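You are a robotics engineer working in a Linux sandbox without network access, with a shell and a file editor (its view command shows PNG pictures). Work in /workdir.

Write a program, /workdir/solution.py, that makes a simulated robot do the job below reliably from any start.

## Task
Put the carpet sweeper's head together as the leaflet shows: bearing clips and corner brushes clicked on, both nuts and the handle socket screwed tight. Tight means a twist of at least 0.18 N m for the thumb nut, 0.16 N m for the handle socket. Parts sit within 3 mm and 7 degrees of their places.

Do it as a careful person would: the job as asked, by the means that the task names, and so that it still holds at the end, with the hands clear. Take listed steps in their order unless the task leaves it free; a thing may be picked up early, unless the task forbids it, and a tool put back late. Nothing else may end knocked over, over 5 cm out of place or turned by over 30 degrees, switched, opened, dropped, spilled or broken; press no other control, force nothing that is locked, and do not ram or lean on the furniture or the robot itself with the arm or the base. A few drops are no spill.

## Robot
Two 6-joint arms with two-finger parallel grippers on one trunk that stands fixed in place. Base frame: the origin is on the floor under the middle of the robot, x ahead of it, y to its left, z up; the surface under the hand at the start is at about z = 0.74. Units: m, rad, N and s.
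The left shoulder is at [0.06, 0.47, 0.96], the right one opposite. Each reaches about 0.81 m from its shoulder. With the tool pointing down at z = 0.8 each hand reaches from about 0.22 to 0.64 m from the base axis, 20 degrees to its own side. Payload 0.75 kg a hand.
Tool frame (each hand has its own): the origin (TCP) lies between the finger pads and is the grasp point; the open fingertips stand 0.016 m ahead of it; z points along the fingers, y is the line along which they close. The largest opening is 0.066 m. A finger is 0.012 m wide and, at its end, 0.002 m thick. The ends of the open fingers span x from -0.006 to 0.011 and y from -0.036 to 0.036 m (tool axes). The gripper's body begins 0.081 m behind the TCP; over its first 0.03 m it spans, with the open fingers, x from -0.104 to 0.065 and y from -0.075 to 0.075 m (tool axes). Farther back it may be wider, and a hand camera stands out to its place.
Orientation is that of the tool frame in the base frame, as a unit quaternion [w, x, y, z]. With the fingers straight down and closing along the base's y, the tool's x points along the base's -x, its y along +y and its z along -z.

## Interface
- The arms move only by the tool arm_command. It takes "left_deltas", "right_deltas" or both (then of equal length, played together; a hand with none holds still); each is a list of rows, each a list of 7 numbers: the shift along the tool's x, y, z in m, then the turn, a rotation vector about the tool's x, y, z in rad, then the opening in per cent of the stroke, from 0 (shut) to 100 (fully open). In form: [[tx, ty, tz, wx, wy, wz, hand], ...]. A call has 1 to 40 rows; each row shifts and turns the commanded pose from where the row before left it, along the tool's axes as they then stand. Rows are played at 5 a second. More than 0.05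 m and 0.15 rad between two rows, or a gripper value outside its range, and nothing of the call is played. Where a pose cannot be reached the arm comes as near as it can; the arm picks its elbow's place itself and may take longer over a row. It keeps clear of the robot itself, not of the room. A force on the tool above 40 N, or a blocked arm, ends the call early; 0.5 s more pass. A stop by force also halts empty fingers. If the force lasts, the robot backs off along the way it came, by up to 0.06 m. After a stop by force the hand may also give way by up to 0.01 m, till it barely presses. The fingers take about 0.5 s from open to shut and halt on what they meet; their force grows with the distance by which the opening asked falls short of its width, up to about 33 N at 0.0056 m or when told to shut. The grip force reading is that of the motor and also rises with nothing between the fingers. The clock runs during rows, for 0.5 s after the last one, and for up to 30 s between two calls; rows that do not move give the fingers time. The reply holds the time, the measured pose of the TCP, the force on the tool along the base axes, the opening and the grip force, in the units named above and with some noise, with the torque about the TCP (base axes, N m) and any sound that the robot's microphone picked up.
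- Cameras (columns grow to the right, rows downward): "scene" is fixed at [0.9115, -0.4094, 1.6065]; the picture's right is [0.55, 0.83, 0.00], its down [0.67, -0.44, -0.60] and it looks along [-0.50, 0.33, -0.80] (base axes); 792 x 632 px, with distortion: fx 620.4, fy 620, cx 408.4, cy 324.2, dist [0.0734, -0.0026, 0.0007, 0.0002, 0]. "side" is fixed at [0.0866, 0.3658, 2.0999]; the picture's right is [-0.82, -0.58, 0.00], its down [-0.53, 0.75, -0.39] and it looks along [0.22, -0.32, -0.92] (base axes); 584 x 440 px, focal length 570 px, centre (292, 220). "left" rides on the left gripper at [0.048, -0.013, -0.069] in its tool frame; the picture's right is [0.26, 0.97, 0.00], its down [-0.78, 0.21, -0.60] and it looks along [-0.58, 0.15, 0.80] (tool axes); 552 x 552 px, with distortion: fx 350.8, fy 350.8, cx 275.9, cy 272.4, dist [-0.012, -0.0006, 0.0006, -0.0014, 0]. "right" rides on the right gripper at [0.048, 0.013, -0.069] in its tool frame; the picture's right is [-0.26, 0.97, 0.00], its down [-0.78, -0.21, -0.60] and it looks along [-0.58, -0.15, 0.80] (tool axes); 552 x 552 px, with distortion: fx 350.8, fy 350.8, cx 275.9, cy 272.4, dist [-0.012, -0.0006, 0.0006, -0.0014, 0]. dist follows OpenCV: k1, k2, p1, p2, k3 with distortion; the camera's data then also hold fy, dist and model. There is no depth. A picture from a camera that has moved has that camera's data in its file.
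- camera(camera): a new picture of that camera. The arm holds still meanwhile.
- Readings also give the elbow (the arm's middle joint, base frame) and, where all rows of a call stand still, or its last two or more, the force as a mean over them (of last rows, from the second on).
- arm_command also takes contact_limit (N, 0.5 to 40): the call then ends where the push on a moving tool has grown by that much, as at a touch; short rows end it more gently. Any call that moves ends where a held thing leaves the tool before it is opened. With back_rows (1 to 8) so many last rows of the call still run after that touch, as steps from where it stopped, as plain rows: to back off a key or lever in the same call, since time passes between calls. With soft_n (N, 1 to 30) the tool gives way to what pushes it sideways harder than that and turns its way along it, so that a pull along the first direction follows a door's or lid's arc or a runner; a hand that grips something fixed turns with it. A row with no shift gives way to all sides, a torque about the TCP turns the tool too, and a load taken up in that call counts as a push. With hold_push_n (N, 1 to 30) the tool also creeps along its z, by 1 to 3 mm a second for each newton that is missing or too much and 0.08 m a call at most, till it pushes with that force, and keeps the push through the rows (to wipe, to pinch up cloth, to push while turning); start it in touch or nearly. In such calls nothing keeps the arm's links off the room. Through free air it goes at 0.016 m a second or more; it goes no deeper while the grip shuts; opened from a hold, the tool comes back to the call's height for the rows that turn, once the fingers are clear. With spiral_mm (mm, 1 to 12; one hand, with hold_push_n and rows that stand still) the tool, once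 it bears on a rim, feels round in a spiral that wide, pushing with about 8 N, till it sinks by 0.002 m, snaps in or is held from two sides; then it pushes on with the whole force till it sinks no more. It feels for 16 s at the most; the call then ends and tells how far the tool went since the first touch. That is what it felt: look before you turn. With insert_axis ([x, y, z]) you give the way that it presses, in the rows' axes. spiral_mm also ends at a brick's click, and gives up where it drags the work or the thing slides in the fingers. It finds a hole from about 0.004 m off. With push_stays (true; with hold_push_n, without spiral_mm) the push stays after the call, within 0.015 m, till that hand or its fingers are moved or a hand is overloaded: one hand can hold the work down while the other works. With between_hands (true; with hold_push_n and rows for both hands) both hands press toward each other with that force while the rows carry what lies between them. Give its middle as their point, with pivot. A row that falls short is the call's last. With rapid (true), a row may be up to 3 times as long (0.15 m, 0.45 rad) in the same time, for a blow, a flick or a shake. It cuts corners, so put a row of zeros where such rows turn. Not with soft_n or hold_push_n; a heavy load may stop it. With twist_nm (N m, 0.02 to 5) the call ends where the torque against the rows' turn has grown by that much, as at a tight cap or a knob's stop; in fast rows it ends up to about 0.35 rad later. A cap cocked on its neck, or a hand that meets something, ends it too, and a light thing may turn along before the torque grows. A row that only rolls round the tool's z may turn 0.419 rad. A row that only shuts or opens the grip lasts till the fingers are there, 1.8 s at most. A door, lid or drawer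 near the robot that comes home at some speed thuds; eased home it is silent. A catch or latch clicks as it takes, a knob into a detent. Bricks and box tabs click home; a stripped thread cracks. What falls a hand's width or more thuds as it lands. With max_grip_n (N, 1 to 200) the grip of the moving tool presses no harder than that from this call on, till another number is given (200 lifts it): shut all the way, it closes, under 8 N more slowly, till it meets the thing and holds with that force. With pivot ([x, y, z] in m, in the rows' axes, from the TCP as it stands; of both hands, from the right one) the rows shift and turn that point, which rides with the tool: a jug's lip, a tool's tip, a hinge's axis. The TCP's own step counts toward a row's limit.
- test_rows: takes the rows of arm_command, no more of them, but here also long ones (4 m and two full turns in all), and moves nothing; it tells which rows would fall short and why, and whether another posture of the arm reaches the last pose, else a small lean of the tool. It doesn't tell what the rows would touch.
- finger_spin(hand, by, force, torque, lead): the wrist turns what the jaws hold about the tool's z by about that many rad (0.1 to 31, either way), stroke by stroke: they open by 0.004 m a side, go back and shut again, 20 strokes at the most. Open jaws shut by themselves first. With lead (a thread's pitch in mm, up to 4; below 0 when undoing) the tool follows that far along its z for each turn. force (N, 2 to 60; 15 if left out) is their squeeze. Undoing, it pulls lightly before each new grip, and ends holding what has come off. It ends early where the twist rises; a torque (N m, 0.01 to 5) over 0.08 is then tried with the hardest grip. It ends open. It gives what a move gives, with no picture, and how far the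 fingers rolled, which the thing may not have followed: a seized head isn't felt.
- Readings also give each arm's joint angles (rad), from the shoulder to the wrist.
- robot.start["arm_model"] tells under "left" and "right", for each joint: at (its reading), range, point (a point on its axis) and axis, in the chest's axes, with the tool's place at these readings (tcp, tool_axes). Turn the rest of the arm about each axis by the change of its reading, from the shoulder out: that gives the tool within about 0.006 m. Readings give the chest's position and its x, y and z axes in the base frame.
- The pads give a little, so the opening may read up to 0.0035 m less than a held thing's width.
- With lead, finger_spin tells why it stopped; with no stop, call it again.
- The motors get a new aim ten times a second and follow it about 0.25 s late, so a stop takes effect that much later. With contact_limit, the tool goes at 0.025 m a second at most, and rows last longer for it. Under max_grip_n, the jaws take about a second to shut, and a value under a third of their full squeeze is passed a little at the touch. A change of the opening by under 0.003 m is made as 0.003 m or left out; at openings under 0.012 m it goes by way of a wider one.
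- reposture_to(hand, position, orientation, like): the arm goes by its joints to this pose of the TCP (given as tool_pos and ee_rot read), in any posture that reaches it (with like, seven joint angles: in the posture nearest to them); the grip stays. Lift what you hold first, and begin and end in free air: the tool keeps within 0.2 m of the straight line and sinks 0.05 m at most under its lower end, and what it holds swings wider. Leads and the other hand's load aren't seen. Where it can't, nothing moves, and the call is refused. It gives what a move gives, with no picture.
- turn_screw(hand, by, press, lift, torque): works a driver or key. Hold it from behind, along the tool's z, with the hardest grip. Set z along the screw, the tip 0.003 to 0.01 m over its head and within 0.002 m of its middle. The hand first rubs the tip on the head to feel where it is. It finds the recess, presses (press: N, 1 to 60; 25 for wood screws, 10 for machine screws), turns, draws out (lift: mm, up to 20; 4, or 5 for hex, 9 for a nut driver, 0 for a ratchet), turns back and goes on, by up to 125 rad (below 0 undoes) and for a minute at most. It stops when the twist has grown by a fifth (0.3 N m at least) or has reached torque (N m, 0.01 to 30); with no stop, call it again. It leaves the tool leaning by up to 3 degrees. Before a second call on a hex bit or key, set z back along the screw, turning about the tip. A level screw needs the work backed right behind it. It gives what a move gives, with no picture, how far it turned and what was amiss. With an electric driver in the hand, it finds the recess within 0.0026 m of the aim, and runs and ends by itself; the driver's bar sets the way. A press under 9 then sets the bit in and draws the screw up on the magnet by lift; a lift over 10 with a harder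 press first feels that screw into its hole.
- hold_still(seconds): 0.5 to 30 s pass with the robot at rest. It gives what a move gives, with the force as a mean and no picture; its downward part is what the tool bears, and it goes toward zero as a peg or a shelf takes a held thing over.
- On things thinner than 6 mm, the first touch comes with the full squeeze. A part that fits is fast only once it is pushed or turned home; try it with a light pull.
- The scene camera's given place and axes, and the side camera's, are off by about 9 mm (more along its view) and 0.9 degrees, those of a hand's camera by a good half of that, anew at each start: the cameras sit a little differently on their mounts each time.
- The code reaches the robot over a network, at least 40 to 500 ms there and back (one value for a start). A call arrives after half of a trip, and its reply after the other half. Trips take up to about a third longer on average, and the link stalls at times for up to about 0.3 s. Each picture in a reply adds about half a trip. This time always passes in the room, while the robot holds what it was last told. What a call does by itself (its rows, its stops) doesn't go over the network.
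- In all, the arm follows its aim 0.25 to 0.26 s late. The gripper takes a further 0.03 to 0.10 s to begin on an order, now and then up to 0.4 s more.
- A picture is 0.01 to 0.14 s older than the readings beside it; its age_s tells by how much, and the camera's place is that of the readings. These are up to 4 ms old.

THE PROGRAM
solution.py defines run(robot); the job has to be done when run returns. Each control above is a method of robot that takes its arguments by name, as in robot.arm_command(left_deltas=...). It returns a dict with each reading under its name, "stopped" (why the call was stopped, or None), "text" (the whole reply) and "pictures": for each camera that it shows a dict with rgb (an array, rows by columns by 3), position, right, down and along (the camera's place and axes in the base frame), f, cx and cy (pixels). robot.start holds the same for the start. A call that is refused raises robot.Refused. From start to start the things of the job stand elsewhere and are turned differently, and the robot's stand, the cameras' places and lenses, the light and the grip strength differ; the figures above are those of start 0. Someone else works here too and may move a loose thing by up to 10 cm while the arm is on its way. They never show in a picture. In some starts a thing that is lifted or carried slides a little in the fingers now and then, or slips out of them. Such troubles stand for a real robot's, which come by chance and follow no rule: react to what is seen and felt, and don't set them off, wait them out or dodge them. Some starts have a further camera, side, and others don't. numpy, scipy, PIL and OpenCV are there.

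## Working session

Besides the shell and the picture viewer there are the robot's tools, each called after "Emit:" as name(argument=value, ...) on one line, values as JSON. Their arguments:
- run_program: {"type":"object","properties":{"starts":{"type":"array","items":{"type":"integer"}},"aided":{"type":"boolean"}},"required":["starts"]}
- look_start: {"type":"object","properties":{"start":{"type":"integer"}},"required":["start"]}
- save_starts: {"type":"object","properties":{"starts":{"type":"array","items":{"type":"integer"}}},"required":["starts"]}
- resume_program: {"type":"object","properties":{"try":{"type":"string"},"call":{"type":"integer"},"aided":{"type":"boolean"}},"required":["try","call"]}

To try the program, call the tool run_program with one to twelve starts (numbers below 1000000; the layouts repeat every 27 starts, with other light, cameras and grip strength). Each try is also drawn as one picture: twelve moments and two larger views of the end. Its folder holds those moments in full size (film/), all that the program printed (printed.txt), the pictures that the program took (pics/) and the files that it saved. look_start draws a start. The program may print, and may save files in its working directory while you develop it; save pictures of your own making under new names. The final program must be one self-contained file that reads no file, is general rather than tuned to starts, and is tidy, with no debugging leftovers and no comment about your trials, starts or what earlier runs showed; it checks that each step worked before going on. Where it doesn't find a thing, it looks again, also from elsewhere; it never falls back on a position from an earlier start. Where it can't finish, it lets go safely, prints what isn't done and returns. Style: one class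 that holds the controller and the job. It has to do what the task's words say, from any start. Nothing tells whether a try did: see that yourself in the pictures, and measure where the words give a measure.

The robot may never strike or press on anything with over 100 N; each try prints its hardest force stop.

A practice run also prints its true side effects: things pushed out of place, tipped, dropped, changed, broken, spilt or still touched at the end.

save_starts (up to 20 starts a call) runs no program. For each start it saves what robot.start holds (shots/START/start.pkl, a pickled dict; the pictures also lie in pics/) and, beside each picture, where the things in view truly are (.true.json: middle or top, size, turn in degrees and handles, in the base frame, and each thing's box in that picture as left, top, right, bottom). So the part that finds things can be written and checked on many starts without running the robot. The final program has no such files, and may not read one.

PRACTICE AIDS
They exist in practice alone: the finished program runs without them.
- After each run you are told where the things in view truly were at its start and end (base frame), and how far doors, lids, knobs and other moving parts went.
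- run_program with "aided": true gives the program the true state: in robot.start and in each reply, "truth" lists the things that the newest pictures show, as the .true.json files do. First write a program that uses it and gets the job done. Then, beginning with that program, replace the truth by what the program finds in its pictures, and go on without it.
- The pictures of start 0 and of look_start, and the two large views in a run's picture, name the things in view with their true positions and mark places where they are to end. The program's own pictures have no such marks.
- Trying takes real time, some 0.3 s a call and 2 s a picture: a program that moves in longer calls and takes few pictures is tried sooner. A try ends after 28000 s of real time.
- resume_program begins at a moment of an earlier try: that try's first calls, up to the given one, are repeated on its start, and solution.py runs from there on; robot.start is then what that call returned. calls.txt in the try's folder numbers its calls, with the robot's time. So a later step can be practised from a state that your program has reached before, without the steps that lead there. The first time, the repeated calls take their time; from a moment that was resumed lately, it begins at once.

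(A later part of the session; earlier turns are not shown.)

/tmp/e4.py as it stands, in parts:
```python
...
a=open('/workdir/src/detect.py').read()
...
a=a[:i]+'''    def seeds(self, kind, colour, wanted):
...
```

```bash
cd /workdir; cmp solution.py keep/built_055.py && cmp solution.py runs/055_start335/solution.py && echo same; cat tools/ends.py; ls runs/055_start324 runs/055_start324/film; python tools/ends.py 55 324 325 326 327 328 329 330 331 332 333 334 335
```

```text
same
"""ends.py run starts...: the last frame of each try, cropped about the hood, and the hand's last look at the socket."""
import sys,glob,cv2,numpy as np
run=sys.argv[1]; ims=[]
for s in sys.argv[2:]:
    d=f'/workdir/runs/{int(run):03d}_start{s}'; im=cv2.imread(sorted(glob.glob(d+'/film/11_*'))[-1]); f=im.astype(float)+8
    m=((f[...,2]/f[...,1]>1.8)&(f[...,2]/f[...,0]>2)&(f[...,1]/f[...,0]<1.45)&(f[...,2]>50)).astype(np.uint8)
    m=cv2.morphologyEx(m,cv2.MORPH_CLOSE,np.ones((13,13))); n,l,st,c=cv2.connectedComponentsWithStats(cv2.morphologyEx(m,cv2.MORPH_OPEN,np.ones((7,7))))
    k=1+st[1:,4].argmax(); x,y=c[k]; r=int(.95*max(st[k,2:4]))
    a=cv2.resize(cv2.getRectSubPix(im,(2*r,2*r),(x,y-.15*r)),(380,380),interpolation=cv2.INTER_CUBIC); a=(255*(a/255)**.75).astype(np.uint8)
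    cv2.putText(a,s,(5,20),0,.7,(0,255,255),2); ims.append(a)
ims+=[ims[0]*0]*(-len(ims)%4)
cv2.imwrite('/workdir/v/a.png',np.vstack([np.hstack(ims[i:i+4]) for i in range(0,len(ims),4)]))
runs/055_start324:
calls.txt
film
film.png
pics
printed.txt
solution.py

runs/055_start324/film:
00_0s.png
01_41s.png
02_93s.png
03_140s.png
04_246s.png
05_345s.png
06_536s.png
07_750s.png
08_931s.png
09_1088s.png
10_1342s.png
11_1511s.png
```

View /workdir/v/a.png

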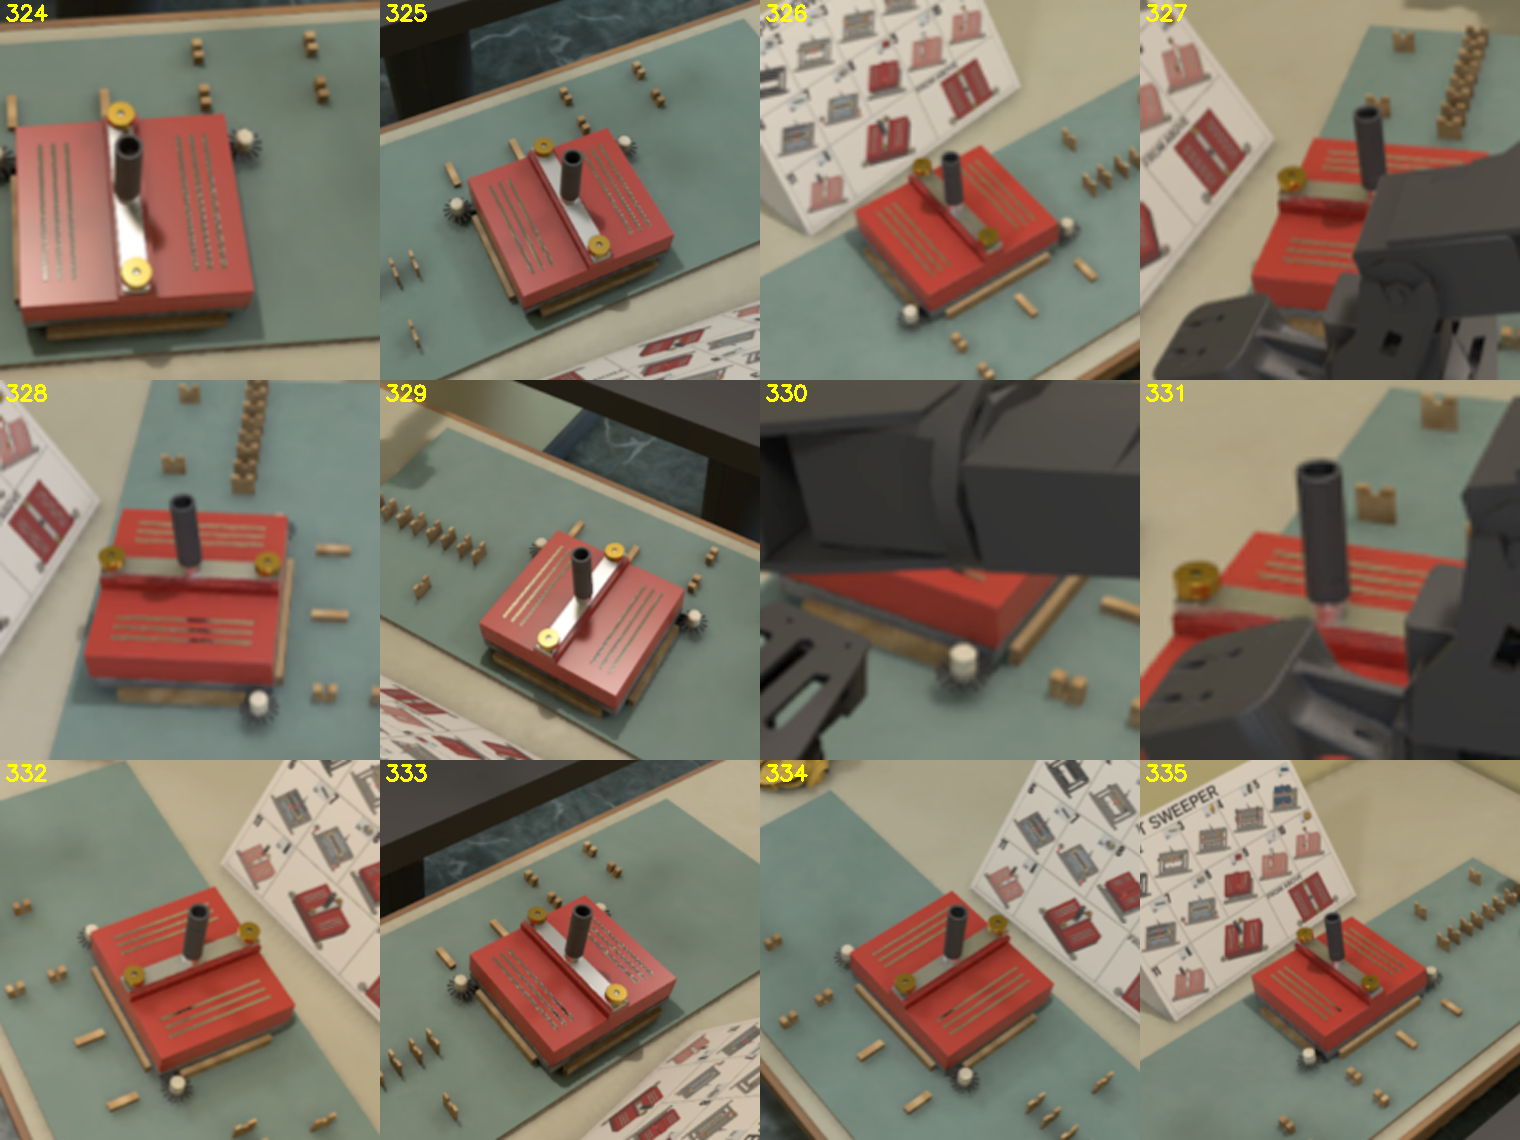

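```bash
cd /workdir; cat > /tmp/m.py <<'E'
import numpy as np
D={324:"r554,-25 w586,60 w522,60 p604,-26 c580,-25 p503,-26 c526,-25 h554,-24 y553,-26 l554,-96 b474,102 n634,-25 l554,47 b474,-152 n474,-25 s553,-26",
325:"r557,23 w589,109 w525,109 p507,24 c585,25 w589,-61 w526,-61 p609,23 c531,25 h556,24 y556,24 l557,96 b477,151 n637,24 l557,-47 b477,-103",
326:"r614,-27 w646,58 w582,58 p561,-26 c639,-27 w644,-112 w580,-112 p664,-27 c586,-27 h612,-26 y613,-27 l614,45 b532,-153 n693,-28 l612,-98 b535,101",
327:"r509,23 w541,107 w477,107 p560,23 c537,22 w541,-63 w477,-63 p457,23 c481,23 h509,21 y509,22 l509,93 b429,149 n429,22 l509,-50 b429,-105",
328:"r610,22 w643,107 w578,108 p558,22 c637,22 w643,-63 w578,-62 p661,22 c583,23 h611,23 y610,23 l611,94 b531,150 n531,23 l611,-49 b531,-104",
329:"r559,-28 w590,57 w526,57 p609,-29 c585,-28 w590,-113 w526,-113 p506,-29 c533,-29 h558,-29 y558,-28 b479,99 n639,-28 l559,-99 b479,-155 n479,-28",
330:"r560,-80 w593,5 w529,6 p610,-81 c587,-80 w591,-164 w527,-164 p507,-80 c533,-79 h560,-80 y560,-80 l560,-150 b482,49 n480,-78 l561,-7 b479,-205",
331:"r610,23 w642,109 w578,109 p661,23 c636,24 w641,-61 w578,-61 p559,25 c584,24 h609,23 y609,24 l610,-47 b530,-103 n690,24 l610,96 b531,151",
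332:"r556,-73 w588,11 w524,11 p607,-73 c583,-73 w589,-158 w525,-159 p504,-74 c531,-74 h557,-73 y556,-74 l556,-2 b476,53 n637,-73 l557,-145 b477,-201",
333:"r508,23 w541,108 w477,109 p559,23 c534,22 w540,-62 w476,-61 p456,25 c483,23 h507,24 y508,23 l509,95 b427,-103 n429,24 b430,151 n589,23",
334:"r557,22 w589,107 w526,108 p608,22 c584,24 w590,-62 w525,-62 p507,24 c531,23 h556,22 y557,23 l557,-49 b477,-104 n478,23 l558,94 b478,150",
335:"r558,-73 w590,12 w526,13 p608,-74 c584,-72 w589,-157 w526,-157 p505,-73 c532,-72 h557,-73 y557,-73 l558,-144 b478,-199 n638,-73 l558,-1 b479,55"}
S=dict(r=0,h=0,y=0,s=0,w=32+85j,p=51.5,c=26.5,l=71.5j,b=80+127j,n=80)
for k,t in D.items():
    N=[x[0] for x in t.split()]; P=np.array([complex(*map(float,x[1:].split(','))) for x in t.split()]); d=P-P[0]
    Q=np.array([complex(np.sign(e.real)*np.real(S[n]),np.sign(e.imag)*np.imag(S[n])) for n,e in zip(N,d)])
    R=np.vdot(Q-Q.mean(),P-P.mean()); R/=abs(R); e=abs(P-P.mean()-R*(Q-Q.mean())); print(k,len(N),'worst %.1f mm'%e.max(),N[e.argmax()])
E
python /tmp/m.py; F=""; for s in 327 330 331; do L=($(ls runs/055_start$s/pics/*_right.png | sort -t/ -k4 -n)); n=${#L[@]}; F="$F ${L[$((n-6))]} ${L[$((n-5))]} runs/055_start$s/film/$(ls runs/055_start$s/film | sed -n 11p)"; done; python - $F <<'E'
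import sys,cv2,numpy as np
I=[cv2.putText(cv2.resize(cv2.imread(f),(460,420)),f[14:17]+' '+f.split('/')[-1],(5,20),0,.6,(0,255,255),2) for f in sys.argv[1:]]
cv2.imwrite('v/a.png',np.vstack([np.hstack(I[i:i+3]) for i in (0,3,6)]))
E
```

```text
324 16 worst 1.4 mm p
325 16 worst 1.6 mm c
326 16 worst 1.2 mm h
327 16 worst 1.7 mm c
328 16 worst 1.1 mm p
329 16 worst 1.3 mm c
330 16 worst 1.9 mm p
331 16 worst 1.3 mm h
332 16 worst 1.1 mm c
333 16 worst 1.4 mm h
334 16 worst 1.6 mm h
335 16 worst 1.7 mm p
```

View /workdir/v/a.png

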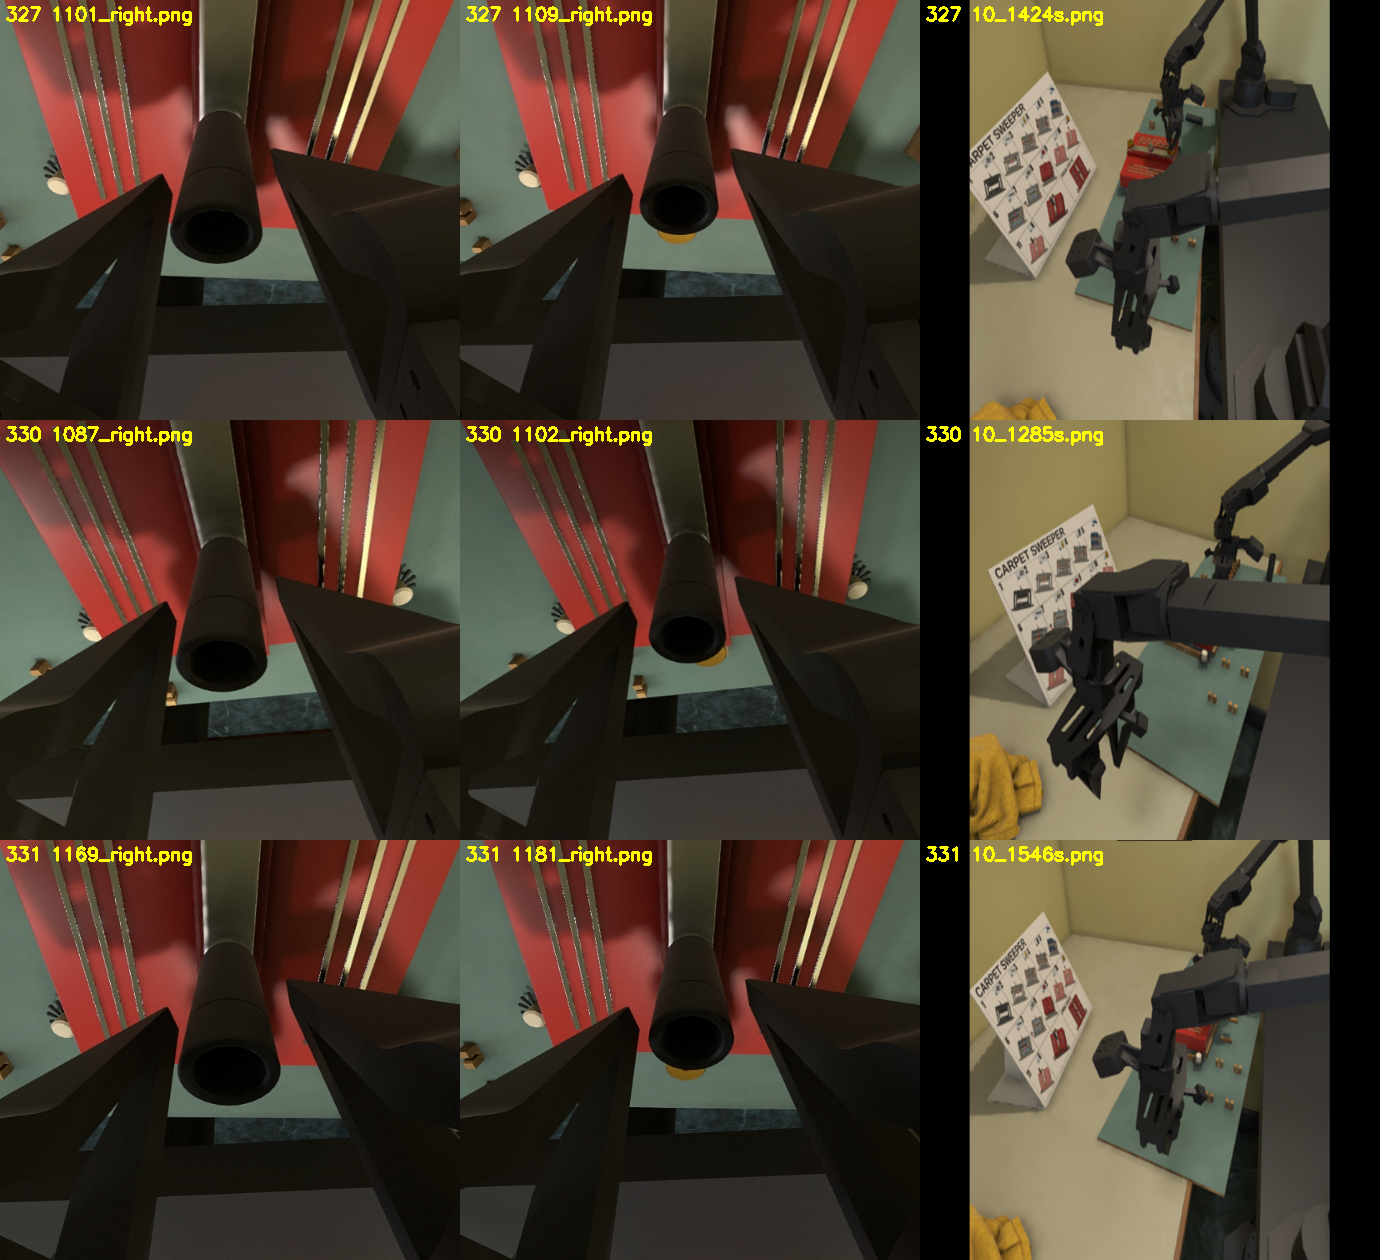

